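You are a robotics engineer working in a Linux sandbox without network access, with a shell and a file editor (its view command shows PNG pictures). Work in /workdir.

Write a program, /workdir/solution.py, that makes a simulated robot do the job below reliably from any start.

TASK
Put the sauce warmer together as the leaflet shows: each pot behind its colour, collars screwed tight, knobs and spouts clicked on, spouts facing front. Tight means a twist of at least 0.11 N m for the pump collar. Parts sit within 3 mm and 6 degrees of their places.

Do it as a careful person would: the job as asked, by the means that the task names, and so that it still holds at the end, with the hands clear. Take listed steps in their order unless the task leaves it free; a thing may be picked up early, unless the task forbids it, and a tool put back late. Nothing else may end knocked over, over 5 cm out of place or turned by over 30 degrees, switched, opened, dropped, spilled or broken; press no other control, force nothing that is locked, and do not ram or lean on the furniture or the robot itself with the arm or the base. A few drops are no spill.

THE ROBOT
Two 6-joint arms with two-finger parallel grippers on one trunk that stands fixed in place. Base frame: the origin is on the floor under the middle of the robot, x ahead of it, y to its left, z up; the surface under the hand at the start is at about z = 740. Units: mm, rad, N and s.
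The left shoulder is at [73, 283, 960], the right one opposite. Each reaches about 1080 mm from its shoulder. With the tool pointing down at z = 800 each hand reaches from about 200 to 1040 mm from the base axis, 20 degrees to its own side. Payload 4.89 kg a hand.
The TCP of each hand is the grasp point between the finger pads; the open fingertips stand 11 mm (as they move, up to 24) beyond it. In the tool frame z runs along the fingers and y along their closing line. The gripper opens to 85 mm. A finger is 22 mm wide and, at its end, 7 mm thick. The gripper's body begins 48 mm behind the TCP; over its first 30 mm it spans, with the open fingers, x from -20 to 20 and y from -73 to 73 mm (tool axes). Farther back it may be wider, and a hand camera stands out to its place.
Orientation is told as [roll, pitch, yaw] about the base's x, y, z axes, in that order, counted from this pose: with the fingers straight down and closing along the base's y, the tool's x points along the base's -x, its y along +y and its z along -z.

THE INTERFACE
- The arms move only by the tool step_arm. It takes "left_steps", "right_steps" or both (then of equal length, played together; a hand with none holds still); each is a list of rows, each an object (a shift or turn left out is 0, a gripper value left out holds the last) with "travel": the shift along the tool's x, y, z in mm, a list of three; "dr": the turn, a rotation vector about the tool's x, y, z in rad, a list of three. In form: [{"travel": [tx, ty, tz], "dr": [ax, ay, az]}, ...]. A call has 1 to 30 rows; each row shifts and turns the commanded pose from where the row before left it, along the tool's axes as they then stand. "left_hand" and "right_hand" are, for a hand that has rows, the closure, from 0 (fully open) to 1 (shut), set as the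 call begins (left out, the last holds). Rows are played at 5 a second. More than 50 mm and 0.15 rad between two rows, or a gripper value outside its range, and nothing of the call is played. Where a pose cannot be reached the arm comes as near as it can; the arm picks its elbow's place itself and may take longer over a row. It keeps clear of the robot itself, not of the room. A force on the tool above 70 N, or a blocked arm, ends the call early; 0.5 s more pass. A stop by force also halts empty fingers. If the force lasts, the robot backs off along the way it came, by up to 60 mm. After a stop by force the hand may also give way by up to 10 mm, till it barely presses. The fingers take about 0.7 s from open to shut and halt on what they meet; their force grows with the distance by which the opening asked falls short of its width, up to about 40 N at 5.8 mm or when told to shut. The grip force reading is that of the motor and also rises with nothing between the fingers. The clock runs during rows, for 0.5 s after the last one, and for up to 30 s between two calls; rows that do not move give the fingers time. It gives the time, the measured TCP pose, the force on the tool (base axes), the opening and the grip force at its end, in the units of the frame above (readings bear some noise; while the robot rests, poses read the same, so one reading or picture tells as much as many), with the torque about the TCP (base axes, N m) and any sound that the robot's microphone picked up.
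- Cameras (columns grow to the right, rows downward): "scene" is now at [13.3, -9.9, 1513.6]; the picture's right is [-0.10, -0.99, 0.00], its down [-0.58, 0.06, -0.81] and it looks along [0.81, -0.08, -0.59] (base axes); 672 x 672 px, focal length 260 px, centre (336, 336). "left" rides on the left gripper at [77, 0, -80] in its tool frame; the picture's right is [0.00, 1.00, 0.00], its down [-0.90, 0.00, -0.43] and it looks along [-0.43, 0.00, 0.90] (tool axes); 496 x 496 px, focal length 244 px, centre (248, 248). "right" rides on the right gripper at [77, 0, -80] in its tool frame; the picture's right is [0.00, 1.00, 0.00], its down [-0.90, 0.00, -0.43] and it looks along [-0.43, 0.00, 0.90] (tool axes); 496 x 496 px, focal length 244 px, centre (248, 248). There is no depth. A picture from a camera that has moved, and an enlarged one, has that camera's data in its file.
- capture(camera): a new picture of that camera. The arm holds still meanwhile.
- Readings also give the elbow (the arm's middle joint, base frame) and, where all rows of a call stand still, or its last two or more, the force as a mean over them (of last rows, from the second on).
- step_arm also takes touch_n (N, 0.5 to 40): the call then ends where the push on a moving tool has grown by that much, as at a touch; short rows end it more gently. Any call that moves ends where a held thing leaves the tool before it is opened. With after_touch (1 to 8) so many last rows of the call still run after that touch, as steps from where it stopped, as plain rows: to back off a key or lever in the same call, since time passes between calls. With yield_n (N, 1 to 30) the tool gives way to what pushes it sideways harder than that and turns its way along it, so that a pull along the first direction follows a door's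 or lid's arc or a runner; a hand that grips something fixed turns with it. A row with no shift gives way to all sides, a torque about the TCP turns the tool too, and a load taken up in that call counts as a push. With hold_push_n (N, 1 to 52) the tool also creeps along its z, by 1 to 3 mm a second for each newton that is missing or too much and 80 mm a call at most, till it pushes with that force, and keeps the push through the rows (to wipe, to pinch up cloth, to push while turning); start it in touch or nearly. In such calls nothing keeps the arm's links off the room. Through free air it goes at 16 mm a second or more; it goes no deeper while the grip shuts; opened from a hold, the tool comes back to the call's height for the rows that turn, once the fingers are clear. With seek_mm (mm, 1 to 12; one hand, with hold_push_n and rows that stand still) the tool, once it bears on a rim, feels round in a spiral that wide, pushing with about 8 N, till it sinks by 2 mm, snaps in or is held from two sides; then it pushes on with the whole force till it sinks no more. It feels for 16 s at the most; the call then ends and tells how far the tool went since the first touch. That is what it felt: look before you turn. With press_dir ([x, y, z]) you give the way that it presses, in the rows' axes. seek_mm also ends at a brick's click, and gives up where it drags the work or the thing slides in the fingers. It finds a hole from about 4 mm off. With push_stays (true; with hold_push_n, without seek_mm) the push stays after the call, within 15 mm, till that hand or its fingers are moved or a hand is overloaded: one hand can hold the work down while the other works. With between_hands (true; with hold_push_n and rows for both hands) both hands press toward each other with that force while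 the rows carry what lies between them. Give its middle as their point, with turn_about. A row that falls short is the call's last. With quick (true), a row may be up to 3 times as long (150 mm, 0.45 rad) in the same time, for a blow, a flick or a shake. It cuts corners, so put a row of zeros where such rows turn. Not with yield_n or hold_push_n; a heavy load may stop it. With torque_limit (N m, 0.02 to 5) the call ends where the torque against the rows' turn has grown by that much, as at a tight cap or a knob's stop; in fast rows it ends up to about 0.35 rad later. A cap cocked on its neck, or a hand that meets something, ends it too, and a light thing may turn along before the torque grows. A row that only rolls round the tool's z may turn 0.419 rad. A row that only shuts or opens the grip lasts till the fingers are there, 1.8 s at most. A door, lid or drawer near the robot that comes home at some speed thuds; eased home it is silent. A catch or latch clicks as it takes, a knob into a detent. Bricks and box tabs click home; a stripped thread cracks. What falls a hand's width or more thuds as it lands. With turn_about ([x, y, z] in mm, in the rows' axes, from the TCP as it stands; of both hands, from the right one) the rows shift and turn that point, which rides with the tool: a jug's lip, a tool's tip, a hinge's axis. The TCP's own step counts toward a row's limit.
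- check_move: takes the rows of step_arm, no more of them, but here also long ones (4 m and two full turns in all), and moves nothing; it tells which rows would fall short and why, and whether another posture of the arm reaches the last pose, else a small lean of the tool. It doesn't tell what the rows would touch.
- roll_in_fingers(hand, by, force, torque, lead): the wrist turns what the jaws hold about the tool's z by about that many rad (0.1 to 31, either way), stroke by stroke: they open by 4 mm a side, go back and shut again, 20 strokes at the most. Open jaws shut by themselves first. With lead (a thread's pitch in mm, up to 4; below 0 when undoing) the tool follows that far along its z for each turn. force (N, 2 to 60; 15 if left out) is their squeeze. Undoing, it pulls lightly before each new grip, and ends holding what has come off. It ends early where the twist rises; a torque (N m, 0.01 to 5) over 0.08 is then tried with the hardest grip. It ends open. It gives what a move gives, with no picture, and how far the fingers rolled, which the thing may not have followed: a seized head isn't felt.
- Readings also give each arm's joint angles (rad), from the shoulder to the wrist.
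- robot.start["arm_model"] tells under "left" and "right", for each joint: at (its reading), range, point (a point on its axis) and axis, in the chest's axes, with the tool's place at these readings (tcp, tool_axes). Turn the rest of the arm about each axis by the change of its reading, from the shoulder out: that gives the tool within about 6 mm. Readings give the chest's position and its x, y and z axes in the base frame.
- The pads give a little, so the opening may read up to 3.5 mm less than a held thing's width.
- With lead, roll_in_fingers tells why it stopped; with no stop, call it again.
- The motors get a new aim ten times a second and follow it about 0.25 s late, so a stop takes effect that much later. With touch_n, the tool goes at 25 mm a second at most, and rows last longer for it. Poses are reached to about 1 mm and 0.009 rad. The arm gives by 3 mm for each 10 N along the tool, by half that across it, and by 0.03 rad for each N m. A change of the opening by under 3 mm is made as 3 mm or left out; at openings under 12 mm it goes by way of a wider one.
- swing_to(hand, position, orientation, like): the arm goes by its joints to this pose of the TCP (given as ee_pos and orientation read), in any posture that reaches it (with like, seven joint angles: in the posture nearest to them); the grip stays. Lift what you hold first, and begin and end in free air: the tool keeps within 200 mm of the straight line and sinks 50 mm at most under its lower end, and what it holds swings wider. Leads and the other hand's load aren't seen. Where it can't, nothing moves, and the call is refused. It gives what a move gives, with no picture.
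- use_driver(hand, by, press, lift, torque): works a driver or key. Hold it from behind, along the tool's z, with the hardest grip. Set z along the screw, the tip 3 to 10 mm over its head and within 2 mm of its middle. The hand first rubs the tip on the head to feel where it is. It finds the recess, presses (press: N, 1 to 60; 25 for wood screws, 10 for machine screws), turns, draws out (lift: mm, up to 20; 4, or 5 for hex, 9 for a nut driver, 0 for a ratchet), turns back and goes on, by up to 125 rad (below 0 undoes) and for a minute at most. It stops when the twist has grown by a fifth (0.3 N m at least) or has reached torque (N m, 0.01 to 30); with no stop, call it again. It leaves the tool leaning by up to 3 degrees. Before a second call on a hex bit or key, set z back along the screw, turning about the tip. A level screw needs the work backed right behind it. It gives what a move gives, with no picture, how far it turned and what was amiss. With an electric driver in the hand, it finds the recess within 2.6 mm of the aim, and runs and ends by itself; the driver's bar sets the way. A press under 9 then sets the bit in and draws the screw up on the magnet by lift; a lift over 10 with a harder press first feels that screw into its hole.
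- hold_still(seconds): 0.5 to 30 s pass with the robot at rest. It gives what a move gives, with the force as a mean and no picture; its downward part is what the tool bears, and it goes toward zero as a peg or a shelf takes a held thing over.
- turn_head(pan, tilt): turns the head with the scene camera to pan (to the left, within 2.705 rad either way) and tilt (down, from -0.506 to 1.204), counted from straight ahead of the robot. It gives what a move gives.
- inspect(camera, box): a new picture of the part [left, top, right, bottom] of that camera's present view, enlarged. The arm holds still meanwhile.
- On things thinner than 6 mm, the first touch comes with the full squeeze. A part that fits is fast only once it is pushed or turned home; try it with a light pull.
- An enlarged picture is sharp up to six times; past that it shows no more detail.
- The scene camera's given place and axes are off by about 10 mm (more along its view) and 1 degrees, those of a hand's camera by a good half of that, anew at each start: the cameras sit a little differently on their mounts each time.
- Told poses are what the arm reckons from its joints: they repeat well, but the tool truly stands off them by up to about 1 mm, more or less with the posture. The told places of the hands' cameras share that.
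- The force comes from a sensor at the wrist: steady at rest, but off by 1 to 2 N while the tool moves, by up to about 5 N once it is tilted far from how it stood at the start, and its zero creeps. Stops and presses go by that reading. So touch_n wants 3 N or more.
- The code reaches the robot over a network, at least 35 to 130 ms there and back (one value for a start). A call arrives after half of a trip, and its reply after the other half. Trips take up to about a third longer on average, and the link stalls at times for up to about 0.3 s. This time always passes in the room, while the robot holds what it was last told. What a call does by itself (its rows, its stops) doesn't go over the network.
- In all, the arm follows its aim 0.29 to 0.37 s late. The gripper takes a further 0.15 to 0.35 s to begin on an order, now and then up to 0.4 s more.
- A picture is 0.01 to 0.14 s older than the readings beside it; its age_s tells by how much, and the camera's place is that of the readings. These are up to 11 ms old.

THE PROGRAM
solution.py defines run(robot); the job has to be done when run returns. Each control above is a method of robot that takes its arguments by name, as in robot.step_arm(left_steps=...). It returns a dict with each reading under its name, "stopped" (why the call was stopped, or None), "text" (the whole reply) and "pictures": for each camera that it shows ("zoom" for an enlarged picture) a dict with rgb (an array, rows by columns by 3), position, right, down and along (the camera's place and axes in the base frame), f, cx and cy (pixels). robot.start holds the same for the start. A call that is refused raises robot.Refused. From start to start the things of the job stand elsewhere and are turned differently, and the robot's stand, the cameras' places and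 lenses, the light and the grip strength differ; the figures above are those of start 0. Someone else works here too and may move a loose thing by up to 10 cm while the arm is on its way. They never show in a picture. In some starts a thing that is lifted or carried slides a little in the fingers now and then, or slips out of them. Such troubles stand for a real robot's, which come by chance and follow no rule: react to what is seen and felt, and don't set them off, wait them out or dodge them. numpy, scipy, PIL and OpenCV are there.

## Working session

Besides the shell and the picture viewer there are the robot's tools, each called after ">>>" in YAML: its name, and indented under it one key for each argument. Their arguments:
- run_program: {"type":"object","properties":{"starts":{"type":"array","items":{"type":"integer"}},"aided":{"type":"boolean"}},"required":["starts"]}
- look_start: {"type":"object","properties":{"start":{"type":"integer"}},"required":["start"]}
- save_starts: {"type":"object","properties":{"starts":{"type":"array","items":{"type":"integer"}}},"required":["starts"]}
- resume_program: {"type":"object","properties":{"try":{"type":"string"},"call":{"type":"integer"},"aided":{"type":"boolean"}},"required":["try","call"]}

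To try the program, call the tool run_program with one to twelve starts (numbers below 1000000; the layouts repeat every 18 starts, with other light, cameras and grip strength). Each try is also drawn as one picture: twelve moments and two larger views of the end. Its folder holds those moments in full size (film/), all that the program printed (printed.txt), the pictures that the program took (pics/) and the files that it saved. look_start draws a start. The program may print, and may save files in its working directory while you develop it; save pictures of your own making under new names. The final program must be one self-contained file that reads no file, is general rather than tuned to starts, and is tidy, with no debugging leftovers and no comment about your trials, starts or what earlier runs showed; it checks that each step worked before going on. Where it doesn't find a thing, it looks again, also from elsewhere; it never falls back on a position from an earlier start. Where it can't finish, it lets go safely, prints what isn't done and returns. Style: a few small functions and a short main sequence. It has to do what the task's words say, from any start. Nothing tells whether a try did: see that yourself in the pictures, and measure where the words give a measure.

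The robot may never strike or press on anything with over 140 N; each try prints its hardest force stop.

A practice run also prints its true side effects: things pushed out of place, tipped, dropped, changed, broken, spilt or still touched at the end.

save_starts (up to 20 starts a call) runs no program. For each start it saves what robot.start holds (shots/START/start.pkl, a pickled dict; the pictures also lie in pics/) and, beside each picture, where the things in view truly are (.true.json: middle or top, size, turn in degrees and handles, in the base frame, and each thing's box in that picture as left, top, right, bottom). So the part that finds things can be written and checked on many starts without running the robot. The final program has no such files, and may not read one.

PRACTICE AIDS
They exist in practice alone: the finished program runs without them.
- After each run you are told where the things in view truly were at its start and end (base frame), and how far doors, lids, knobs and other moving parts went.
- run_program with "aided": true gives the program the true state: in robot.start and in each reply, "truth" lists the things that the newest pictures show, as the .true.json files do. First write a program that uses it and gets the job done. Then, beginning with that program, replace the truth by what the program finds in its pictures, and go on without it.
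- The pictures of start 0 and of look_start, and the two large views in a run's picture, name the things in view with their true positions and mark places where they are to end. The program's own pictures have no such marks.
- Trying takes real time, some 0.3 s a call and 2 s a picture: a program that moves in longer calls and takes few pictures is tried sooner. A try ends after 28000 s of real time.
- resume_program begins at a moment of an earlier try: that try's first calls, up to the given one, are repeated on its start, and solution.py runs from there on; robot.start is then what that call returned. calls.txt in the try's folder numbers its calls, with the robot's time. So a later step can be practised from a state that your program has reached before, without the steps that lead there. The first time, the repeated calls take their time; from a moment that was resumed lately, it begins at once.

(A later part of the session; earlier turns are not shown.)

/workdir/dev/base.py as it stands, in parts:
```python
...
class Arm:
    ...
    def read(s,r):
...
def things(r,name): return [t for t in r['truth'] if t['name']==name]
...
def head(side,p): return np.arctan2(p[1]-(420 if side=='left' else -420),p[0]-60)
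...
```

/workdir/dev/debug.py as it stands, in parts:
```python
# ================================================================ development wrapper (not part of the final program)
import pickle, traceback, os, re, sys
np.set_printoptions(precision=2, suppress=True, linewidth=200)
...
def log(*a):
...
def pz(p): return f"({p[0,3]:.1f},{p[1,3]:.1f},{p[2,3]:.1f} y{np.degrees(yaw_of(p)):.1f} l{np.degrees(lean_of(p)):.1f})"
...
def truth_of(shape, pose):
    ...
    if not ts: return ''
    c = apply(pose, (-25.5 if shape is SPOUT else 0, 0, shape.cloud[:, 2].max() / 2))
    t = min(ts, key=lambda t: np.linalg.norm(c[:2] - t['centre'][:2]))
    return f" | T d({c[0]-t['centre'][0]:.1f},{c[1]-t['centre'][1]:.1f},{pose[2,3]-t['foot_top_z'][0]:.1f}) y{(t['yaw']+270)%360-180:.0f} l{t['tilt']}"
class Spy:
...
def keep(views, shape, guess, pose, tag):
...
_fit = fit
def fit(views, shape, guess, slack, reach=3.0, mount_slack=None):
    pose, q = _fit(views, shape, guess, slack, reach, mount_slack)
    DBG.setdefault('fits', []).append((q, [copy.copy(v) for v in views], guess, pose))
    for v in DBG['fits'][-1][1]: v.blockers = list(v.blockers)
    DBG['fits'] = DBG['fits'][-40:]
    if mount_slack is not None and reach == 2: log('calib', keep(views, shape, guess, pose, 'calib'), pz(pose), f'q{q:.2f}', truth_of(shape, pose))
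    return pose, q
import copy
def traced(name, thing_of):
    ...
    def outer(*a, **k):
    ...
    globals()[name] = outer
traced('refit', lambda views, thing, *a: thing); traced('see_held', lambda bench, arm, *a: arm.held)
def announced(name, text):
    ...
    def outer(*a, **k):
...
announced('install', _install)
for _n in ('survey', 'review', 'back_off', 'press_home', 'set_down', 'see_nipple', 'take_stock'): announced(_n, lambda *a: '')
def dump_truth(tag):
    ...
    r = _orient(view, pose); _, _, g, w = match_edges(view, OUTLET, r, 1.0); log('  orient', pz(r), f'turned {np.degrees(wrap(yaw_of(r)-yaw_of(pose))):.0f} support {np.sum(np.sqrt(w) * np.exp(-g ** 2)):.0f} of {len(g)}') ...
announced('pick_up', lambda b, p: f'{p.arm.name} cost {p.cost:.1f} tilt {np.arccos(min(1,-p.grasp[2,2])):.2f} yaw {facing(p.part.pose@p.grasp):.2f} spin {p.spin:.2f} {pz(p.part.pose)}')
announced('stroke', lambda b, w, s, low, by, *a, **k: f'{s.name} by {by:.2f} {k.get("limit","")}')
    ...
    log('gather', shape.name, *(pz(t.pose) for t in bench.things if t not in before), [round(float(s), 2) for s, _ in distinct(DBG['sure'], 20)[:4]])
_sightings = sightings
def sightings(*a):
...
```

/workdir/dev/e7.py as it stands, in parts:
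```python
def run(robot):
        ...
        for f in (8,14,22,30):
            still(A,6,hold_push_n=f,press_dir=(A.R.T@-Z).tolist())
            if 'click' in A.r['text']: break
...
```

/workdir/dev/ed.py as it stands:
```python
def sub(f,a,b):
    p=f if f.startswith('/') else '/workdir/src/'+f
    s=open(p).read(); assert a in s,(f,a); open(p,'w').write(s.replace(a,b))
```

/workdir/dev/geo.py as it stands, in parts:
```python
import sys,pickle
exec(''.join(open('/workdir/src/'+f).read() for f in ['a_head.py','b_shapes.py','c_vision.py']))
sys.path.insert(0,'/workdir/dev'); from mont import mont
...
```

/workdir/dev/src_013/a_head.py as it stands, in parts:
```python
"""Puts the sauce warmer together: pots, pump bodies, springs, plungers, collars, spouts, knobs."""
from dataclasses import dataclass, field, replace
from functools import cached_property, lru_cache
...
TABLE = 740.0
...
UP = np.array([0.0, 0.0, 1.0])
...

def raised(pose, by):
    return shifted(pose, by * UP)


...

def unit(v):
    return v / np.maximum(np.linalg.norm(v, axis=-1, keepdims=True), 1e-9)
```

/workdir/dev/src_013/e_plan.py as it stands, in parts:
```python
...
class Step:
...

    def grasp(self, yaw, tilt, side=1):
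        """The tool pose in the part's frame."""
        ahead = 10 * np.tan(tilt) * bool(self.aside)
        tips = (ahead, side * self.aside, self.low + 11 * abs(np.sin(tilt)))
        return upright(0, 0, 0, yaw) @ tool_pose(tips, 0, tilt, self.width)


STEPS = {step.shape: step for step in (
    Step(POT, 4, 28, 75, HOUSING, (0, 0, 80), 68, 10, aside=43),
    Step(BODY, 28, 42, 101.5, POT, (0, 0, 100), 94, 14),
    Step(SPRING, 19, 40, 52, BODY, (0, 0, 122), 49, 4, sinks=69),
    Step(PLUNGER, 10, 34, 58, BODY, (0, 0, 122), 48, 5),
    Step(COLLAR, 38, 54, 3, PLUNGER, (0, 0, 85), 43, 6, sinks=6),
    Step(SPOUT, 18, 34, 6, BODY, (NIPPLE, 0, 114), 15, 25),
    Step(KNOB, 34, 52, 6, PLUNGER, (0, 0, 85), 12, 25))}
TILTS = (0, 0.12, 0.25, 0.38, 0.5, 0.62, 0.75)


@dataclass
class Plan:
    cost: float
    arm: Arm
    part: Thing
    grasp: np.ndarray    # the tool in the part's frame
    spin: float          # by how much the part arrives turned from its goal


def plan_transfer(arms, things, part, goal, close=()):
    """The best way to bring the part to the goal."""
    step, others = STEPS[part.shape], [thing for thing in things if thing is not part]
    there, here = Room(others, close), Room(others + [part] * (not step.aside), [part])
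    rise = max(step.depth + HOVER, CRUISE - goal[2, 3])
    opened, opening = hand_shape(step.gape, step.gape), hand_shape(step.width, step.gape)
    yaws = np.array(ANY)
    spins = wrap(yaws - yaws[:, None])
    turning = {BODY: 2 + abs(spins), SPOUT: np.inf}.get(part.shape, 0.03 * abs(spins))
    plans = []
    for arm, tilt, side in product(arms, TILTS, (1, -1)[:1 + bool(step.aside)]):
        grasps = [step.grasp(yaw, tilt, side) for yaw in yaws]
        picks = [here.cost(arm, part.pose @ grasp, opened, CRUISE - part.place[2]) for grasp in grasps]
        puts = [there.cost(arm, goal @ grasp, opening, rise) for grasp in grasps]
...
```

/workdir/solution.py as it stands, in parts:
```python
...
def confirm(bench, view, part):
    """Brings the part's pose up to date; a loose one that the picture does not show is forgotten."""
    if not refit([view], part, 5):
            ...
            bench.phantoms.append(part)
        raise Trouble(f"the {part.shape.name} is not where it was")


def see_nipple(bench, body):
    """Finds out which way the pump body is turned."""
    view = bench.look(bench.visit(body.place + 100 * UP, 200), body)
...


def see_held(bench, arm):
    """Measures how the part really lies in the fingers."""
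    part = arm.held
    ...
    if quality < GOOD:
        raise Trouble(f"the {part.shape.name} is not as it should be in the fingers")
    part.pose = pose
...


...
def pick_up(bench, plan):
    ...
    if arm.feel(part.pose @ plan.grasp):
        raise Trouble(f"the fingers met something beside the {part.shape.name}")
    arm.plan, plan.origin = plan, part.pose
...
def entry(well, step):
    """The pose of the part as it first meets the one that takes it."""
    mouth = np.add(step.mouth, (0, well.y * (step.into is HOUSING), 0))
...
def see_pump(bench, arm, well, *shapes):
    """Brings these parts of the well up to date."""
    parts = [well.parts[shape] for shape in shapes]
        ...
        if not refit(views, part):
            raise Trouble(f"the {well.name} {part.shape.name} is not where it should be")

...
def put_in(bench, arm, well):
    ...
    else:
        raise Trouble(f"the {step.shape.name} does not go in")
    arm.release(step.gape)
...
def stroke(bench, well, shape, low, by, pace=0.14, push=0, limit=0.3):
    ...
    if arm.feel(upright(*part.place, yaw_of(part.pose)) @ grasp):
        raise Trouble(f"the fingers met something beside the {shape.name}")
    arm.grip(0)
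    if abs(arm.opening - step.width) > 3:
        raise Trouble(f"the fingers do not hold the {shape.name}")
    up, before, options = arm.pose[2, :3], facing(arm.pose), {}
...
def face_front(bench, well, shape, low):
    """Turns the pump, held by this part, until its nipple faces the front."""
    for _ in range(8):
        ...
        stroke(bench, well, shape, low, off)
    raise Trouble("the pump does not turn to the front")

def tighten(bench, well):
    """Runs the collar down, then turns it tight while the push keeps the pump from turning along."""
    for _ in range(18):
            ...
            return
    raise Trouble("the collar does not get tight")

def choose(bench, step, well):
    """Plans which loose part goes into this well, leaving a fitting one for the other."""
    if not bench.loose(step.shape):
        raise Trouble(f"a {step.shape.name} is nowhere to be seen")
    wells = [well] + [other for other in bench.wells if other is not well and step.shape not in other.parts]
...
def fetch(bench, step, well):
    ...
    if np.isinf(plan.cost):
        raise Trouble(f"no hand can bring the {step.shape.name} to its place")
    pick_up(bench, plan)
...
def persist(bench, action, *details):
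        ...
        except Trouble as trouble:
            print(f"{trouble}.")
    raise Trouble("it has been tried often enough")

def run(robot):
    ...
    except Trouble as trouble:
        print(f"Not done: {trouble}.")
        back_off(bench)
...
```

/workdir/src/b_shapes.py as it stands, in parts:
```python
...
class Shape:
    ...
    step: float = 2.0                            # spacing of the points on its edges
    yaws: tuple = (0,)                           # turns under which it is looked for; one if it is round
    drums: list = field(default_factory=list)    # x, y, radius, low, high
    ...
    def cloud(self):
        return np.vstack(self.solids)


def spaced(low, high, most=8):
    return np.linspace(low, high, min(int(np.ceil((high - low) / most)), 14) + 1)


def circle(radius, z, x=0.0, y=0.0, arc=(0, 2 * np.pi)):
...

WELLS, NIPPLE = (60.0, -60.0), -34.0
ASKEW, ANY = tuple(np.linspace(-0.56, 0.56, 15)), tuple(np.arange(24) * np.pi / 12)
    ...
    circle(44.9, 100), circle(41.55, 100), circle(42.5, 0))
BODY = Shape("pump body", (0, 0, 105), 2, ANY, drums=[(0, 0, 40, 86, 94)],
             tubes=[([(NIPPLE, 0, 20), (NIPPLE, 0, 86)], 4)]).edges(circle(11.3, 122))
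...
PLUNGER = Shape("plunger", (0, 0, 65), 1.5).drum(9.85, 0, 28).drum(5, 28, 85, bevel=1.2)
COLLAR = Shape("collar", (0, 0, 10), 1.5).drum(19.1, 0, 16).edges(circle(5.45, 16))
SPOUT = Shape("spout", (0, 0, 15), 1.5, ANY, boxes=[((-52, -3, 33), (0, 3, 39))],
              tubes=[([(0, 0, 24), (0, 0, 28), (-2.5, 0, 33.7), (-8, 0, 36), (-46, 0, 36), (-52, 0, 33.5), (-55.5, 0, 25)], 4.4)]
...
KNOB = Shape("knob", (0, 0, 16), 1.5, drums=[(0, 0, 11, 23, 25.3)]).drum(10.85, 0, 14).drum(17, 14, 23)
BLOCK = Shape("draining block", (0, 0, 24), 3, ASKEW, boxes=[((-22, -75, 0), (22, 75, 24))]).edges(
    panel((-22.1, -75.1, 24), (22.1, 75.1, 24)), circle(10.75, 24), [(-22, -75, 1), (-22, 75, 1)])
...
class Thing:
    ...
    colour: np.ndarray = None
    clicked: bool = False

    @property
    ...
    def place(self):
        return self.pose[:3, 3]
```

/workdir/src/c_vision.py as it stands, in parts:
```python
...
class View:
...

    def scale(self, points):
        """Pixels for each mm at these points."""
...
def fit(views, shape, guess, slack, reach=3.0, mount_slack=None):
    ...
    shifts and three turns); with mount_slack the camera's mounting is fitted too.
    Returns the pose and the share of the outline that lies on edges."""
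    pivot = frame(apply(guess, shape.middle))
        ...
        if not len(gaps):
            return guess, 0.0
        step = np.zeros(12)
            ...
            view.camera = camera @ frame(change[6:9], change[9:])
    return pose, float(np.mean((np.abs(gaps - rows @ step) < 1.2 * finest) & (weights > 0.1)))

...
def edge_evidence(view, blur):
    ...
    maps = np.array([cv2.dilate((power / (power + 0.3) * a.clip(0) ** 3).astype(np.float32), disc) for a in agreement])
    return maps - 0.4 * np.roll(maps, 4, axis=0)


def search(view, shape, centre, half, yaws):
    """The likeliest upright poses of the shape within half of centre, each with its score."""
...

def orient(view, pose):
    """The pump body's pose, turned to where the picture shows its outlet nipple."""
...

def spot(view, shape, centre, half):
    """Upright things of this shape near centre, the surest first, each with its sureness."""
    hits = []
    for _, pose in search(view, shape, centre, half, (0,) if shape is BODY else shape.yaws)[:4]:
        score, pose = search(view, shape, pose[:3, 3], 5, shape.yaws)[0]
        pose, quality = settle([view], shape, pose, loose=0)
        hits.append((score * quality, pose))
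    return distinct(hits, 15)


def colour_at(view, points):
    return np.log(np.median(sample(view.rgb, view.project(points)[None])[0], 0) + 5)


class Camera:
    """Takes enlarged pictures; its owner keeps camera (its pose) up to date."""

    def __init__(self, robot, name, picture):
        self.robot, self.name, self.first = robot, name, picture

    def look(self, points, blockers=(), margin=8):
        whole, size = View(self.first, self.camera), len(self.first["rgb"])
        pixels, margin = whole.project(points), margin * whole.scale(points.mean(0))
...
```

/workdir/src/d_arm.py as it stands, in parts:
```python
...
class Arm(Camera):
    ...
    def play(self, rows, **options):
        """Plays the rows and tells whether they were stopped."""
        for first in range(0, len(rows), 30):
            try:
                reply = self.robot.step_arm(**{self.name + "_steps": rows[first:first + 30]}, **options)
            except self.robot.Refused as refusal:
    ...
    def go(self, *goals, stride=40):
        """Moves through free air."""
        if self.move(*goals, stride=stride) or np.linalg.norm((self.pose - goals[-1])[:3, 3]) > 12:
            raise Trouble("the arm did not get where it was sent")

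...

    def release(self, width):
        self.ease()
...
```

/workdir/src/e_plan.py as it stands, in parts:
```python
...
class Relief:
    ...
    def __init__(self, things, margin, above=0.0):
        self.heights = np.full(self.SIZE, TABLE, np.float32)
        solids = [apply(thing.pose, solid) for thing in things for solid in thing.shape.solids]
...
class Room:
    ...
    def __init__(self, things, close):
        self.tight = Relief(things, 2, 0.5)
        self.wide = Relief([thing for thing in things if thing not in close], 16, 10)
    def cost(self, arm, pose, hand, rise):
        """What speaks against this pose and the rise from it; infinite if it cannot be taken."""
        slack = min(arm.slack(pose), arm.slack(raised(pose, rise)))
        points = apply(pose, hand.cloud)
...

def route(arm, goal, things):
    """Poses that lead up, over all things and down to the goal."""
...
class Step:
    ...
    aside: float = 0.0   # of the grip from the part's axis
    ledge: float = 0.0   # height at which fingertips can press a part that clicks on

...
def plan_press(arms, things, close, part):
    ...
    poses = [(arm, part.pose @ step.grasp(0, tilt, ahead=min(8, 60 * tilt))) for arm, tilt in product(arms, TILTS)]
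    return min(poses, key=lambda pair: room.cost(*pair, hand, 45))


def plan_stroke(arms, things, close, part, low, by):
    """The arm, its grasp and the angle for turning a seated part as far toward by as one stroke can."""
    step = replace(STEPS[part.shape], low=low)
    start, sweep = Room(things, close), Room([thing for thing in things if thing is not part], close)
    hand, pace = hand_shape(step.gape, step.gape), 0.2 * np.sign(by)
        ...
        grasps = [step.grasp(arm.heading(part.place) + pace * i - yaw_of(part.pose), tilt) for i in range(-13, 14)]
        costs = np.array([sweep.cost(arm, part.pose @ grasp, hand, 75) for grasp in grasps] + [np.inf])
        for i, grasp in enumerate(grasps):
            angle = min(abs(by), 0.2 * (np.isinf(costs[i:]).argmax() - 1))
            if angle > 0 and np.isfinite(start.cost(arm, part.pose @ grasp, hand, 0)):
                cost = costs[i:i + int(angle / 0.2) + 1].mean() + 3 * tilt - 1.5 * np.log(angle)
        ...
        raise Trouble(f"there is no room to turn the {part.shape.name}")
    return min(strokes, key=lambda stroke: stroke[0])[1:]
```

```bash
cd /workdir; cat > /tmp/e.py <<'EOF'
exec(open('/workdir/dev/ed.py').read())
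def between_marks(f,a,b,new):
    p='/workdir/src/'+f; s=open(p).read(); i=s.index(a); j=s.index(b,i) if b else len(s); open(p,'w').write(s[:i]+new+s[j:])
# ---- shapes
sub('a_head.py','''def raised(pose, by):''','''def attitude(pose):
    return shifted(pose, -pose[:3, 3])


def raised(pose, by):''')
sub('a_head.py','''def unit(v):''','''def first(pair):
    return pair[0]


def unit(v):''')
sub('a_head.py','''1e-9)

''','''1e-9)
''') if open('/workdir/src/a_head.py').read().endswith('\n\n') else None
sub('b_shapes.py','''        return np.vstack(self.solids)
''','''        return np.vstack(self.solids)

    def lying(self, pose):
        """The pose's attitude, with the shape's middle over the origin and its lowest point at its level."""
        cloud = apply(pose, self.cloud)
        return shifted(pose, -np.r_[cloud.mean(0)[:2], cloud[:, 2].min()])
''')
sub('b_shapes.py','''ASKEW, boxes=[((-22, -75, 0), (22, 75, 24))]).edges(''','''ASKEW,
              boxes=[((-22, -75, 0), (22, 75, 24))] + [((-22, y - 4, 24), (-16, y + 4, 55)) for y in PEGS],
              drums=[(0, y, 4.5, 24, 36) for y in PEGS]).edges(''')
sub('b_shapes.py','''WELLS, NIPPLE = (60.0, -60.0), -34.0''','''WELLS, PEGS, NIPPLE = (60.0, -60.0), (52.0, -52.0), -34.0''')
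sub('b_shapes.py','''.edges(circle(5.45, 16))''','''.edges(circle(5.45, 16), circle(14.6, 0))''')
sub('b_shapes.py','''    clicked: bool = False
''','''''')
sub('b_shapes.py','''        return self.pose[:3, 3]
''','''        return self.pose[:3, 3]

    @property
    def middle(self):
        return self.cloud.mean(0)
''')
# ---- vision
between_marks('c_vision.py','def search(','def orient(','''def search(view, shape, centre, half, attitudes, ground=None):
    """The likeliest poses of the shape within half of centre, on the ground if given, each with its score."""
    grid = 1.3 * shape.step if ground is None else 3
    evidence = edge_evidence(view, int(np.ceil(0.5 * grid * view.scale(centre))))
    count = np.ceil(half / 60)
    patch = half / count
    square = np.array([(x, y, 0) for x, y in product(np.arange(-patch, patch, grid), repeat=2)])
    hits = []
    for dx, dy in product((2 * np.arange(count) + 1) * patch - half, repeat=2):
        middle = centre + (dx, dy, 0)
        shifts = square if ground is None else square - np.outer(ground.headroom(middle + square), UP)
        for pose in (shifted(turned, middle) for turned in attitudes):
            points, tangents = outline(shape, apply(inv(pose), view.eye), 2.5 * shape.step, shape.grain)
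            points = apply(pose, points)
            normals = view.normals(points, tangents @ pose[:3, :3].T)
            channel = np.round(np.arctan2(normals[:, 1], normals[:, 0]) * 8 / np.pi).astype(int) % 8
            scores = evidence[(channel, *view.cells(points, shifts))].mean(1)
            hits += [(scores[i], shifted(pose, shifts[i])) for i in np.argsort(-scores)[:60 if ground is None else 1:3]]
    return distinct(hits, 15 if ground is None else 3)


def distinct(hits, distance):
    """The (score, pose) pairs from the best down, without those near a better one."""
    kept = []
    for score, pose in sorted(hits, key=first, reverse=True)[:300]:
        if all(apart(pose, other) > distance for _, other in kept):
            kept.append((score, pose))
    return kept


def settle(views, shape, guess, reach=3.0, loose=1.0):
    """Fits a resting thing; loose says how far its height and lean may be off the guess."""
    return fit(views, shape, guess, (6, 6, min(loose, 6), 0.01 * loose, 0.01 * loose, 0.2), reach)


''')
between_marks('c_vision.py','def spot(','def colour_at(','''def spot(view, shape, centre, half):
    """Upright things of this shape near centre, the surest first, each with its sureness."""
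    hits = []
    for score, pose in search(view, shape, centre, half, [frame(turn=yaw * UP) for yaw in shape.yaws])[:4]:
        quality, pose = settle([view], shape, pose, loose=0)
        hits.append((score * quality, pose))
    return distinct(hits, 15)


def spot_fallen(view, shape, centre, half, ground):
    """The same for things that lie on the ground in any way."""
    rolls, yaws = ANY[::3] if shape is SPOUT else (0,), np.arange(32) * np.pi / 16
    turns = [(yaw, 0, 0) for yaw in yaws] + list(product(yaws, (0.4, 0.8, 1.2, np.pi / 2), rolls)) + [(0, np.pi, 0)]
    attitudes = [shape.lying(frame(turn=Rotation.from_euler("ZYZ", turn).as_rotvec())) for turn in turns]
    hits = []
    for _, pose in search(view, shape, centre, half, attitudes, ground)[:40]:
        quality, pose = settle([view], shape, pose, 5, loose=20)
        hits.append((quality * search(view, shape, pose[:3, 3], 2, [attitude(pose)])[0][0], pose))
    return distinct(hits, 3)


''')
sub('c_vision.py','''    def scale(self, points):''','''    def cells(self, points, shifts):
        """Rows and columns of the points under each of the shifts; outside the picture, those of its border."""
        still, moved = ((a @ self.camera[:3, :3]).T.astype(np.float32) for a in (points - self.eye, shifts))
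        x, y, z = still[:, None] + moved[:, :, None]
        scale = self.f / z.clip(1)
        return [(a * scale + float(c + 0.5)).astype(np.int32).clip(0, len(self.rgb) - 1) for a, c in zip((y, x), self.centre[::-1])]

    def scale(self, points):''')
sub('c_vision.py','''    return maps - 0.4 * np.roll(maps, 4, axis=0)''','''    maps[:, [0, -1]] = maps[:, :, [0, -1]] = 0
    return maps - 0.4 * np.roll(maps, 4, axis=0)''')
sub('c_vision.py','''Returns the pose and the share of the outline that lies on edges."""''','''Returns the share of the outline that lies on edges, and the pose."""''')
sub('c_vision.py','''return guess, 0.0''','''return 0.0, guess''')
sub('c_vision.py','''    return pose, float(np.mean((np.abs(gaps - rows @ step) < 1.2 * finest) & (weights > 0.1)))''','''    return float(np.mean((np.abs(gaps - rows @ step) < 1.2 * finest) & (weights > 0.1))), pose''')
sub('c_vision.py','self.robot, self.name, self.first = robot, name, picture','self.robot, self.name, self.picture = robot, name, picture')
for f in ('c_vision.py','d_arm.py'): sub(f,'self.first','self.picture')
sub('d_arm.py','''        for first in range(0, len(rows), 30):''','''        for row in range(0, len(rows), 30):''')
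sub('d_arm.py','rows[first:first + 30]','rows[row:row + 30]')
sub('b_shapes.py','''(0, 0, 105), 2, ANY, drums''','''(0, 0, 105), 2, drums''')
sub('b_shapes.py','''Shape("spout", (0, 0, 15), 1.5, ANY, boxes''','''Shape("spout", (0, 0, 15), 1.5, boxes''')
sub('b_shapes.py','''# turns under which it is looked for; one if it is round''','''# turns under which it is looked for''')
# ---- arm
sub('d_arm.py','''        if self.move(*goals, stride=stride) or np.linalg.norm((self.pose - goals[-1])[:3, 3]) > 12:
            raise Trouble("the arm did not get where it was sent")''','''        stopped, miss = self.move(*goals, stride=stride), inv(self.pose) @ goals[-1]
        self.check_grip()
        if stopped or np.linalg.norm(miss[:3, 3]) > 12 or np.linalg.norm(turn_of(miss)) > 0.06:
            raise Trouble("the arm did not get where it was sent")''')
sub('d_arm.py','''    def release(self, width):''','''    def check_grip(self):
        if self.held and not -3.5 < self.opening - self.plan.step.width < 9:
            raise Trouble(f"the fingers do not hold the {self.held.shape.name}")

    def release(self, width):''')
# ---- plan
sub('e_plan.py','np.full(self.SIZE, TABLE, np.float32)','np.full(self.SIZE, TABLE + above, np.float32)')
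sub('e_plan.py','Relief(things, 2, 0.5)','Relief(things, 2, 1)')
sub('e_plan.py','''16, 10)
''','''16)
''')
between_marks('e_plan.py','''        slack = min(arm.slack(pose)''','def route(','''        tilt = np.pi - lean_of(pose)
        points = apply(pose, hand.cloud)
        if tilt > 1.25 or self.tight.headroom(points).min() < 0:
            return np.inf
        slack = min(arm.slack(pose), arm.slack(raised(pose, rise)))
        if slack < 0:
            return np.inf
        crowding = np.sqrt(np.mean(self.wide.headroom(points) < 10))
        sideways = abs(wrap(facing(pose) - arm.heading(pose[:3, 3])))
        return 4 * crowding + max(0, 1 - slack / 30) + 0.12 * sideways + 0.5 * tilt


def clash(step, grasp, way=UP):
    """Whether the hand, coming to this grasp against the way, would run into the part (all in the part's frame)."""
    hand, tool = hand_shape(step.width + 2, step.gape + 4), shifted(grasp, -1.5 * way)
    return (hidden(step.shape, 1e4 * way, apply(tool, hand.cloud)).any()
            or hidden(hand, apply(inv(tool), -1e4 * way), apply(inv(tool), step.shape.cloud)).any())


''')
between_marks('e_plan.py','    ledge: float','def plan_stroke(','''
    def grasp(self, yaw, tilt, side=1):
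        """The tool pose in the part's frame."""
        tips = (10 * np.tan(tilt) * bool(self.aside), side * self.aside, self.low + 11 * np.sin(tilt))
        return upright(0, 0, 0, yaw) @ tool_pose(tips, 0, tilt, self.width)


STEPS = {step.shape: step for step in (
    Step(POT, 4, 28, 75, HOUSING, (0, 0, 80), 68, 10, aside=43),
    Step(BODY, 28, 42, 101.5, POT, (0, 0, 100), 94, 14),
    Step(SPRING, 19, 40, 52, BODY, (0, 0, 122), 49, 0, sinks=69),
    Step(PLUNGER, 10, 34, 58, BODY, (0, 0, 122), 48, 5),
    Step(COLLAR, 38, 54, 3, PLUNGER, (0, 0, 85), 43, 6, sinks=6),
    Step(SPOUT, 9, 28, 24.5, BODY, (NIPPLE, 0, 114), 15, 32),
    Step(KNOB, 34, 52, 6, PLUNGER, (0, 0, 85), 12, 25))}
TILTS = (0, 0.12, 0.25, 0.38, 0.5, 0.62, 0.75)


@dataclass
class Plan:
    cost: float
    arm: Arm
    part: Thing
    step: Step
    grasp: np.ndarray    # the tool in the part's frame
    way: np.ndarray      # from where the hand comes
    spin: float = 0.0    # by how much the part arrives turned from its goal


def plan_transfer(arms, things, part, goal, close):
    """The best way to bring a part that stands more or less upright to the goal."""
    step, others = STEPS[part.shape], [thing for thing in things if thing is not part]
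    there, here = Room(others, close), Room(others, ())
    rise = max(step.depth + HOVER, CRUISE - goal[2, 3])
    opened, opening = hand_shape(step.gape, step.gape), hand_shape(step.width, step.gape)
    yaws = np.array((0, np.pi) if part.shape is SPOUT else ANY)
    spins = wrap(yaws - yaws[:, None])
    turning = {BODY: 2 + abs(spins), SPOUT: np.inf}.get(part.shape, 0.03 * abs(spins))
    plans = []
    for arm, tilt, side in product(arms, TILTS, (1, -1)[:1 + bool(step.aside)]):
        grasps = [step.grasp(yaw, tilt, side) for yaw in yaws]
        picks = [np.inf if lean_of(part.pose) > 0.6 or (part.shape is BODY and clash(step, grasp))
                 else here.cost(arm, part.pose @ grasp, opened, CRUISE - part.place[2]) for grasp in grasps]
        puts = [there.cost(arm, goal @ grasp, opening, rise) for grasp in grasps]
        costs = np.add.outer(picks, puts) + np.where(abs(spins) < 0.01, 0, turning)
        pick, put = np.unravel_index(costs.argmin(), costs.shape)
        plans.append(Plan(costs[pick, put], arm, part, step, grasps[pick], part.pose[:3, 2], spins[pick, put]))
    return min(plans, key=lambda plan: plan.cost)


def crosswise_grips(arms, room, part):
    """Plans for taking a part, however it lies, across one of its round pieces."""
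    above = part.pose[2, :3]
    for line, radius in (tube for tube in part.shape.tubes if 4 < tube[1] < 20):
        step = replace(STEPS[part.shape], width=2 * radius, gape=2 * radius + 20)
        hand, (points, tangents) = hand_shape(step.gape, step.gape), resample(line, 7)
        for point, along in zip(apply(part.pose, points), tangents @ part.pose[:3, :3].T):
            yaws = np.arctan2(along[1], along[0]) + np.array(ANY[::3 if abs(along[2]) > 0.98 else 12])
            for yaw, tilt, bite in product(yaws, np.arange(-0.9, 1, 0.15), (8, 5, 3)):
                pose = tool_pose(point, yaw, tilt, step.width) @ frame(((bite - 11) * np.clip(tilt / 0.6, -1, 1), 0, bite))
                flaw = 4 / bite + np.linalg.norm(point - part.middle) / 60 + np.random.uniform(0, 0.2)
                cost, arm = min(((room.cost(arm, pose, hand, CRUISE - TABLE), arm) for arm in arms), key=first)
                if np.isfinite(cost) and not clash(step, inv(part.pose) @ pose, above):
                    yield Plan(cost + flaw, arm, part, step, inv(part.pose) @ pose, UP)


def plan_rest(plan, room, rests):
    """The best of these (drawback, pose) pairs for setting the part down with the plan's grasp, with its cost."""
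    hand = hand_shape(plan.step.width, plan.step.gape)
    return min([(np.inf, None)] + [(drawback + room.cost(plan.arm, pose @ plan.grasp, hand, CRUISE - TABLE), pose)
                                   for drawback, pose in rests], key=first)


def plan_rescue(arms, room, part, rests):
    """The best grip for bringing a part to one of these rests."""
    least, best = np.inf, None
    for plan in sorted(crosswise_grips(arms, room, part), key=lambda plan: plan.cost):
        better = [rest for rest in rests if plan.cost + rest[0] < least]
        least, best = min((least, best), (plan.cost + plan_rest(plan, room, better)[0], plan), key=first)
    if best is None:
        raise Trouble(f"no hand can take the {part.shape.name}")
    return best


''')
sub('e_plan.py','''    start, sweep = Room(things, close), Room([thing for thing in things if thing is not part], close)''','''    room = Room([thing for thing in things if thing is not part], close)''')
sub('e_plan.py','sweep.cost(','room.cost(')
sub('e_plan.py','''np.isfinite(start.cost(arm, part.pose @ grasp, hand, 0))''','''not (part.shape is BODY and clash(step, grasp))''')
sub('e_plan.py','''key=lambda stroke: stroke[0])''','''key=first)''')
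EOF
python3 /tmp/e.py
cat > src/f_survey.py <<'EOF'


# ---------------------------------------------------------------- the bench and what stands on it

@dataclass(eq=False)
class Well:
    name: str
    y: float
    parts: dict
    colour: np.ndarray = None    # of its label


class Bench:
    def __init__(self, robot):
        self.arms = [Arm(robot, "left"), Arm(robot, "right")]
        self.head = Head(robot)
        self.housing, self.wells, self.things = None, [], []
        self.lost = []      # things as they were last known
        self.places = []    # on the table, where parts have been

    @property
    def seated(self):
        return [part for well in self.wells for part in well.parts.values()]

    @property
    def carrier(self):
        return next((arm for arm in self.arms if arm.held), None)

    def loose(self, shape):
        taken = self.seated + [arm.held for arm in self.arms]
        return [thing for thing in self.things if thing.shape is shape and thing not in taken]

    def lacks(self, shape):
        return sum(thing.shape is shape for thing in self.things) < 2

    def besides(self, part):
        return [thing for thing in self.things if thing is not part]

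    def forget(self, thing):
        self.things.remove(thing)
        self.lost.append(thing)

    def travel(self, arm, goal):
        self.park(but=arm)
        arm.go(*route(arm, goal, self.things))

    def park(self, but=None):
        for arm in self.arms:
            if arm is not but and apart(arm.pose, arm.home) > 20:
                arm.go(*route(arm, arm.home, self.things))

    def visit(self, point, distance, turn=0.0):
        """Brings the camera of a free hand over the point, and gives that arm."""
        arms = sorted((arm for arm in self.arms if not arm.held), key=lambda arm: apart(arm.pose, frame(point)))
        poses = [(arm, vantage(arm, point, turn, tilt + abs(turn) / 3, distance))
                 for tilt, arm in product((0, 0.15, 0.3, 0.45, 0.6), arms)]
        arm, pose = max(poses, key=lambda pair: min(pair[0].slack(pair[1]), 10))
        self.park(but=arm)
        arm.move(*route(arm, pose, self.things)[:-1])
        return arm

    def look(self, arm, *subjects, margin=8):
        """A picture of these things by the arm's camera."""
        return arm.look(np.vstack([thing.cloud for thing in subjects]), self.things + [arm.fingers], margin)


def region(centre, half, height=110):
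    return centre + np.array(list(product((-half, half), (-half, half), (0, height))))


def vantage(arm, point, turn, tilt, distance):
    """The tool pose from which the hand's camera sees the point."""
    pose = tool_pose(point, arm.heading(point) + turn, tilt, 0)
    return shifted(pose, point - apply(pose, arm.mount[:3, 3] + distance * np.array([-0.34, 0, 0.94])))


def find_housing(bench):
    centre = np.array([840, 80, TABLE])
    view = bench.head.look(region(centre, 420))
    sureness, pose = spot(view, HOUSING, centre, 300)[0]
    if sureness < SURE:
        raise Trouble("the housing is not to be seen")
    bench.housing = Thing(HOUSING, pose)
    bench.things = [bench.housing]
    bench.wells = [Well(name, y, {HOUSING: bench.housing}) for name, y in zip(("left", "right"), WELLS)]
    view.blockers = list(bench.things)
    bench.things += [Thing(LEAFLET, pose) for _, pose in spot(view, LEAFLET, pose[:3, 3] + (180, 0, 0), 120)[:1]]


def calibrate_hand(bench, arm):
    """Finds the camera's true mounting, and the housing's pose, from several views of the housing."""
    housing, views = bench.housing, []
    for turn, tilt in ((0, 0.3), (0.9, 0.35), (0, 0.8), (-0.9, 0.35)):
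        poses = (vantage(arm, housing.place + 70 * UP, turn, tilt + more, 290) for more in (0, 0.15, 0.3))
        bench.travel(arm, max(poses, key=lambda pose: min(arm.slack(pose), 5)))
        views.append(arm.look(housing.cloud, [arm.fingers], margin=20))
    pose = spot(views[0], HOUSING, np.r_[housing.place[:2], TABLE], 60)[0][1]
    for reach in (14, 5, 2):
        quality, pose = fit(views, HOUSING, upright(*pose[:2, 3], TABLE, yaw_of(pose)), (9, 9, 1, 0, 0, 0.1), reach,
                            mount_slack=(6, 6, 6, 0.012, 0.012, 0.012))
    if quality < 0.7:
        raise Trouble("the views of the housing do not agree")
    housing.pose, arm.mount = pose, inv(arm.pose) @ views[-1].camera


def calibrate_head(bench):
    """Corrects the scene camera by the housing's known pose, and reads the labels' colours."""
    bench.park()
    housing = bench.housing
    view = bench.head.look(housing.cloud, margin=50)
    seen = spot(view, HOUSING, np.r_[housing.place[:2], TABLE], 60)[0][1]
    view.camera = shifted(view.camera, housing.place - seen[:3, 3])
    for reach in (6, 2):
        fit([view], HOUSING, housing.pose, np.zeros(6), reach, mount_slack=(15, 15, 15, 0.02, 0.02, 0.02))
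    bench.head.camera = view.camera
    for well in bench.wells:
        well.colour = colour_at(view, apply(housing.pose, [(-69, well.y + y, z) for y in (-30, 0, 30) for z in (35, 57)]))


def sightings(bench, centre, view, shape):
    """Where the view seems to show this shape standing: on the draining blocks or on the table."""
    seats = {PLUNGER: [(0, 0, 4)], SPOUT: [(0, y, 24) for y in PEGS]}.get(shape)
    if not seats:
        return spot(view, shape, centre, 170)
    fits = [max((settle([view], shape, block.pose @ frame(seat), loose=0) for seat in seats), key=first)
            for block in bench.loose(BLOCK) if np.abs(block.place - centre).max() < 170]
    return [(0.8 * quality, pose) for quality, pose in fits]


def adopt(bench, view, shape, pose, avoided=()):
    """Notes a thing that the view shows, unless others take up its room."""
    thing = Thing(shape, pose, colour_at(view, apply(pose, circle(43, 100))))
    taken = Relief([other for other in (*bench.things, *avoided) if other.shape is not BLOCK], 0)
    if bench.lacks(shape) and np.mean(taken.headroom(thing.cloud) < -5) < 0.25:
        bench.things.append(thing)


def gather(bench, sights, shape):
    """Notes the standing things of this shape that the pictures show and that are not known yet."""
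    hits = []
    for centre, view in sights:
        view.blockers += [thing for thing in bench.things if thing not in view.blockers]
        hits += [(sureness, pose, view) for sureness, pose in sightings(bench, centre, view, shape) if sureness > SURE]
    for _, pose, view in sorted(hits, key=first, reverse=True):
        adopt(bench, view, shape, pose, [thing for thing in bench.lost if thing.shape is shape])


def see_around(bench, shape, guesses, views=()):
    """Looks from two sides, and notes the part if one of the guessed poses leads to it."""
    likely = Thing(shape, guesses[0])
    views = [*views, *(bench.look(bench.visit(likely.middle, 230, turn), likely, margin=30) for turn in (0.8, -0.8))]
    quality, pose = max((settle(views, shape, guess, 5, loose=20) for guess in guesses), key=first)
    if quality > GOOD:
        adopt(bench, views[-1], shape, upright(*pose[:3, 3], yaw_of(pose)) if lean_of(pose) < 0.04 else pose)


def hunt(bench, centre, view, shape):
    """Notes a part of this shape that lies around centre in any way."""
    ground = Relief([thing for thing in bench.things if thing.shape in (HOUSING, BLOCK, BODY)], 0)
    known = [thing.middle for thing in bench.things if thing.shape is shape]
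    hits = [(sureness, Thing(shape, pose)) for sureness, pose in spot_fallen(view, shape, centre, 130, ground)]
    found = [part for sureness, part in hits if sureness > SURE and all(np.linalg.norm(part.middle - k) > 20 for k in known)]
    guesses = [shifted(part.pose, depth * unit(view.eye - part.middle)) for part in found[:5] for depth in (0, -10, 10, -20, 20)]
    if guesses:
        see_around(bench, shape, guesses, [view])


def look_around(bench, centre, shapes):
    """Looks for the missing things of these shapes with a hand's camera."""
    arm = bench.visit(centre, 320)
    view = arm.look(region(centre, 140, 50), bench.things + [arm.fingers], margin=0)
    for shape in filter(bench.lacks, shapes):
        if shape is not BLOCK and any(thing.shape is shape for thing in bench.lost):
            hunt(bench, centre, view, shape)
        else:
            gather(bench, [(centre, view)], shape)


def take_stock(bench):
    """Looks, from ever new places, until two of each part are known."""
    shapes, near = (POT, BODY, BLOCK, COLLAR, KNOB, PLUNGER, SPOUT, SPRING), bench.housing.place + (110, 0, 0)
    for shape, thing in {thing.shape: thing for thing in bench.lost}.items():
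        if bench.lacks(shape):
            near = np.r_[thing.middle[:2], TABLE]
            look_around(bench, near, [shape])
    if any(map(bench.lacks, shapes)):
        bench.park()
        tiles = [np.array([x, y, TABLE]) for x in (700, 980) for y in (-340, -40, 260, 560)]
        sights = [(centre, bench.head.look(region(centre, 165), margin=0)) for centre in tiles]
        for shape in filter(bench.lacks, shapes):
            gather(bench, sights, shape)
    stations = [bench.housing.place + (x, y, 0) for x in (110, -130) for y in (0, 220, -220, 440, -440)]
    for centre in sorted(stations, key=lambda station: np.linalg.norm(station - near)):
        if any(map(bench.lacks, STEPS)):
            look_around(bench, centre, shapes)


def refit(views, thing, reach=3.0):
    """Brings a resting thing's pose up to date and tells whether the pictures show it there."""
    for view in views:
        view.blockers = [other for other in view.blockers if other is not thing]
    quality, pose = settle(views, thing.shape, thing.pose, reach)
    if quality < 0.8:
        for _, guess in search(views[0], thing.shape, thing.place, 12, [attitude(thing.pose)])[:2]:
            quality, pose = max((quality, pose), settle(views, thing.shape, guess, reach), key=first)
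    for view in views:
        view.blockers.append(thing)
    if quality > GOOD:
        thing.pose = pose
    return quality > GOOD


def review(bench):
    """Follows the housing if it has moved, and forgets the loose things that are not seen in their places."""
    bench.park()
    housing, was = bench.housing, bench.housing.pose
    view = bench.head.look(region(housing.place, 230), bench.seated)
    if not refit([view], housing):
        housing.pose = spot(view, HOUSING, np.r_[housing.place[:2], TABLE], 120)[0][1]
    for part in set(bench.seated) - {housing}:
        part.pose = housing.pose @ inv(was) @ part.pose
    for thing in [thing for shape in (BLOCK, *STEPS) for thing in bench.loose(shape)]:
        if not refit([bench.head.look(thing.cloud, bench.things, 20)], thing):
            bench.forget(thing)
    take_stock(bench)


def survey(bench):
    bench.park()
    find_housing(bench)
    for arm in bench.arms:
        calibrate_hand(bench, arm)
    calibrate_head(bench)
    take_stock(bench)
EOF
cat > src/g_work.py <<'EOF'


# ---------------------------------------------------------------- fetching the parts

def confirm(bench, view, part):
    """Brings the part's pose up to date; a loose one that the picture does not show is forgotten."""
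    if not refit([view], part, 5):
        if part not in bench.seated:
            bench.forget(part)
        raise Trouble(f"the {part.shape.name} is not where it was")


def see_nipple(bench, body):
    """Finds out which way the pump body is turned."""
    view = bench.look(bench.visit(body.middle + 30 * UP, 200), body)
    confirm(bench, view, body)
    body.pose = orient(view, body.pose)
    confirm(bench, view, body)


def see_held(bench, arm):
    """Measures how the part really lies in the fingers."""
    part = arm.held
    view = bench.look(arm, part, margin=12)
    view.blockers = [arm.fingers]
    fits = []
    for slide, swing in product((0, 4, 8, 13), (0, 0.15, -0.15)):
        if not fits or first(max(fits, key=first)) < 0.8:
            guess = raised(arm.pose @ frame(turn=(0, swing, 0)) @ arm.hold, -slide)
            quality, pose = fit([view], part.shape, guess, (2, 2, 3, 0.04, 0.04, 0.08))
            fits.append((quality - 0.01 * slide - 0.5 * abs(swing), quality, pose))
    _, quality, pose = max(fits, key=first)
    if quality < GOOD:
        raise Trouble(f"the {part.shape.name} is not as it should be in the fingers")
    part.pose = pose
    arm.take(part)


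def pick_up(bench, plan):
    arm, part = plan.arm, plan.part
    fingertips = apply(part.pose @ plan.grasp, [(x, 0, fingertip(plan.step.width)) for x in (-11, 11)])
    clear = (part.cloud @ plan.way).max() - (fingertips @ plan.way).min() + 14
    arm.grip(plan.step.gape)
    bench.travel(arm, raised(shifted(part.pose @ plan.grasp, clear * plan.way), 60))
    for _ in range(2):
        confirm(bench, bench.look(arm, part, margin=20), part)
        arm.go(shifted(part.pose @ plan.grasp, clear * plan.way), stride=25)
    if arm.feel(part.pose @ plan.grasp) and arm.pose[2, 3] > (part.pose @ plan.grasp)[2, 3] + 2.5:
        bench.forget(part)
        raise Trouble(f"the fingers met something beside the {part.shape.name}")
    bench.places.append(np.r_[part.middle[:2], TABLE])
    arm.plan = plan
    arm.take(part)
    arm.grip(0)
    arm.check_grip()
    arm.go(raised(arm.pose, 30), stride=12)


def rests(bench, part):
    """Free poses for a part, each with its drawback: standing (a spout in a block's hole), or else lying."""
    relief = Relief(bench.besides(part), 45)
    places = distinct([(-apart(frame(place), bench.housing.pose), frame(place)) for place in bench.places], 40)
    places = [pose for _, pose in places if relief.headroom(pose[None, :3, 3]) > -1][:4]
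    axis = unit(np.cross(UP, part.pose[:3, 2]) + (1e-6, 0, 0))
    lying = part.shape.lying(frame(turn=axis * (np.pi / 2 - lean_of(part.pose))) @ part.pose)
    stands = [place @ frame(turn=yaw * UP) for place in places for yaw in ANY[::2]]
    holes = [block.pose @ upright(0, 0, 19, yaw) for block in bench.loose(BLOCK) for yaw in ANY if abs(np.sin(yaw)) < 0.8]
    return [(0, pose) for pose in (holes if part.shape is SPOUT else stands)] + [(6, pose @ lying) for pose in stands]


def set_down(bench, arm):
    """Leaves the held part in a free place, and looks how it has come to rest."""
    part, plan = arm.held, replace(arm.plan, grasp=inv(arm.hold))
    rest = plan_rest(plan, Room(bench.besides(part), ()), rests(bench, part))[1]
    if rest is None:
        raise Trouble(f"there is no place for the {part.shape.name}")
    bench.travel(arm, arm.carrying(raised(rest, 40)))
    with suppress(Trouble):
        see_held(bench, arm)
    holders = [block for block in bench.loose(BLOCK) if apart(block.pose, rest) < 1]
    for block in holders:
        confirm(bench, bench.look(arm, block), block)
        rest[:2, 3] = block.place[:2]
    arm.go(arm.carrying(raised(rest, 12)), stride=12)
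    arm.feel(arm.carrying(raised(rest, -3)), 3)
    arm.release(plan.step.gape + 10)
    arm.go(arm.pose @ frame((0, 0, -45)), stride=15)
    part.pose = raised(rest, -15 * len(holders))
    bench.forget(part)
    see_around(bench, part.shape, [part.pose])


def entry(well, step):
    """The pose of the part as it first meets the one that takes it."""
    mouth = np.add(step.mouth, (0, well.y * (step.into is HOUSING), 0))
    return upright(*apply(well.parts[step.into].pose, mouth), yaw_of(well.parts[HOUSING].pose))


def choose(bench, step, well):
    """Plans which loose part goes into this well, leaving a fitting one for the other."""
    wells = [well] + [other for other in bench.wells if other is not well and step.shape not in other.parts]
    if bench.lacks(step.shape):
        take_stock(bench)
    if len(bench.loose(step.shape)) < (len(wells) if step.shape is POT else 1):
        raise Trouble(f"a {step.shape.name} is nowhere to be seen")

    def transfer(part, into):
        goal = raised(entry(into, step), -step.depth)
        return plan_transfer(bench.arms, bench.things, part, goal, into.parts.values())

    def cost(plans):
        if step.shape is POT:
            return sum(np.square(plan.part.colour - into.colour).sum() for plan, into in zip(plans, wells))
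        return sum(min(plan.cost, 100) for plan in plans)

    return min((list(map(transfer, parts, wells)) for parts in permutations(bench.loose(step.shape))), key=cost)[0]


def fetch(bench, step, well):
    """Takes a part for this well; one that cannot be brought there as it lies is first set down elsewhere."""
    for _ in range(4):
        plan = choose(bench, step, well)
        if step.shape is BODY and lean_of(plan.part.pose) < 0.6:
            see_nipple(bench, plan.part)
            plan = choose(bench, step, well)
        if np.isfinite(plan.cost):
            return pick_up(bench, plan)
        plan = plan_rescue(bench.arms, Room(bench.besides(plan.part), ()), plan.part, rests(bench, plan.part))
        pick_up(bench, plan)
        set_down(bench, plan.arm)
    raise Trouble(f"no hand can bring the {step.shape.name} to its place")


# ---------------------------------------------------------------- fitting the parts

def see_pump(bench, arm, well, *shapes):
    """Brings these parts of the well up to date."""
    parts = [well.parts[shape] for shape in shapes]
    views = [bench.look(arm, *parts)]
    if HOUSING in shapes:
        views.append(bench.head.look(bench.housing.cloud, views[0].blockers))
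    for part in parts:
        if not refit(views, part):
            raise Trouble(f"the {well.name} {part.shape.name} is not where it should be")


def line_up(bench, arm, well):
    """Holds the part over its place, and gives the pose in which it meets it."""
    step, spin = arm.plan.step, frame(turn=arm.plan.spin * UP)
    bench.travel(arm, arm.carrying(raised(entry(well, step), HOVER) @ spin))
    see_held(bench, arm)
    see_pump(bench, arm, well, *{PLUNGER: (BODY, PLUNGER)}.get(step.into, (step.into,)))
    return entry(well, step) @ spin


def lower(arm, start, end):
    """Brings the held part down from start to end, and tells whether it got there."""
    part, step = arm.held, arm.plan.step
    arm.go(arm.carrying(raised(start, 12)), stride=12)
    arm.go(arm.carrying(raised(start, 5)), stride=12)
    arm.heard = ""
    arm.feel(arm.carrying(raised(end, -2 * bool(step.push))))
    arm.check_grip()
    if start[2, 3] - part.place[2] > 4 and step.push:
        arm.press(step.push, part.place[2] - end[2, 3])
    return "snap" in arm.heard or (step.shape is not SPOUT and part.place[2] - end[2, 3] < 2.5)


def put_in(bench, arm, well):
    """Puts the held part in its place. A miss is tried again nearer and farther, which a picture shows least well."""
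    part, step = arm.held, arm.plan.step
    for offset in (0, -2, 2, -4, 4):
        start = line_up(bench, arm, well)
        start = shifted(start, offset * unit((start - arm.camera)[:3, 3] * (1, 1, 0)))
        end = raised(start, -step.depth)
        if step.shape is COLLAR:
            end[:2, 3] += (well.parts[BODY].place - entry(well, step)[:3, 3])[:2]
        if lower(arm, start, end):
            break
        arm.go(arm.carrying(raised(start, HOVER)), stride=10)
    else:
        raise Trouble(f"the {step.shape.name} does not go in")
    arm.release(step.gape)
    part.pose = raised(end, -step.sinks * (step.shape is SPRING))
    well.parts[step.shape] = part
    arm.go(raised(arm.pose, 60), stride=20)
    if step.shape is not SPRING:
        see_pump(bench, arm, well, step.shape)


def press_knob(bench, arm, knob):
    """Presses the knob with the fingertips unless it has been heard to click."""
    if "snap" not in arm.heard:
        tilt = np.pi - lean_of(knob.pose @ inv(arm.hold))
        arm.grip(0)
        pose = tool_pose(knob.place + (45 + 11 * np.sin(tilt)) * UP, facing(knob.pose @ inv(arm.hold)), tilt, 0)
        bench.travel(arm, pose @ frame((-min(9, 60 * tilt), 0, 0)))
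        arm.press(32, 22)
        arm.go(raised(arm.pose, 50), stride=15)
    if "snap" not in arm.heard:
        raise Trouble("the knob does not click")


def stroke(bench, well, shape, low, by, pace=0.14, push=0, limit=0.3):
    """Turns a seated part by up to this angle, and gives the twist that the hand met."""
    part, step, body = well.parts[shape], STEPS[shape], well.parts[BODY]
    part.pose = upright(*part.place, yaw_of(part.pose))
    arm, grasp, angle = plan_stroke(bench.arms, bench.things, well.parts.values(), part, low + body.place[2] - part.place[2], by)
    arm.grip(step.gape)
    bench.travel(arm, raised(part.pose @ grasp, 45))
    see_pump(bench, arm, well, *{BODY, shape})
    if arm.feel(upright(*part.place, yaw_of(part.pose)) @ grasp):
        raise Trouble(f"the fingers met something beside the {shape.name}")
    arm.grip(0)
    if abs(arm.opening - step.width) > 3:
        raise Trouble(f"the fingers do not hold the {shape.name}")
    up, before, options = arm.pose[2, :3], facing(arm.pose), {}
    if push:
        options = {"hold_push_n": push, "press_dir": (-up).tolist()}
        arm.play([{}] * 3, **options)
    count, rest = int(np.ceil(abs(angle) / pace)), arm.twist
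    pivot = apply(inv(arm.pose), np.r_[part.place[:2], arm.pose[2, 3]])
    stopped = arm.play([{"dr": (up * angle / count).tolist()}] * count, turn_about=pivot.tolist(), torque_limit=limit, **options)
    angle, twist = facing(arm.pose) - before, limit if stopped else abs(arm.twist - rest)
    arm.release(step.gape)
    if push:
        part.pose[2, 3] = max(part.place[2] + angle / np.pi, body.place[2] + 110)
    else:
        body.pose = spun(body.pose, body.place, angle)
    arm.go(raised(arm.pose, 50), stride=20)
    return twist


def face_front(bench, well, shape, low):
    """Turns the pump, held by this part, until its nipple faces the front."""
    for _ in range(8):
        see_nipple(bench, well.parts[BODY])
        off = wrap(yaw_of(bench.housing.pose) - yaw_of(well.parts[BODY].pose))
        if abs(off) < 0.03:
            return
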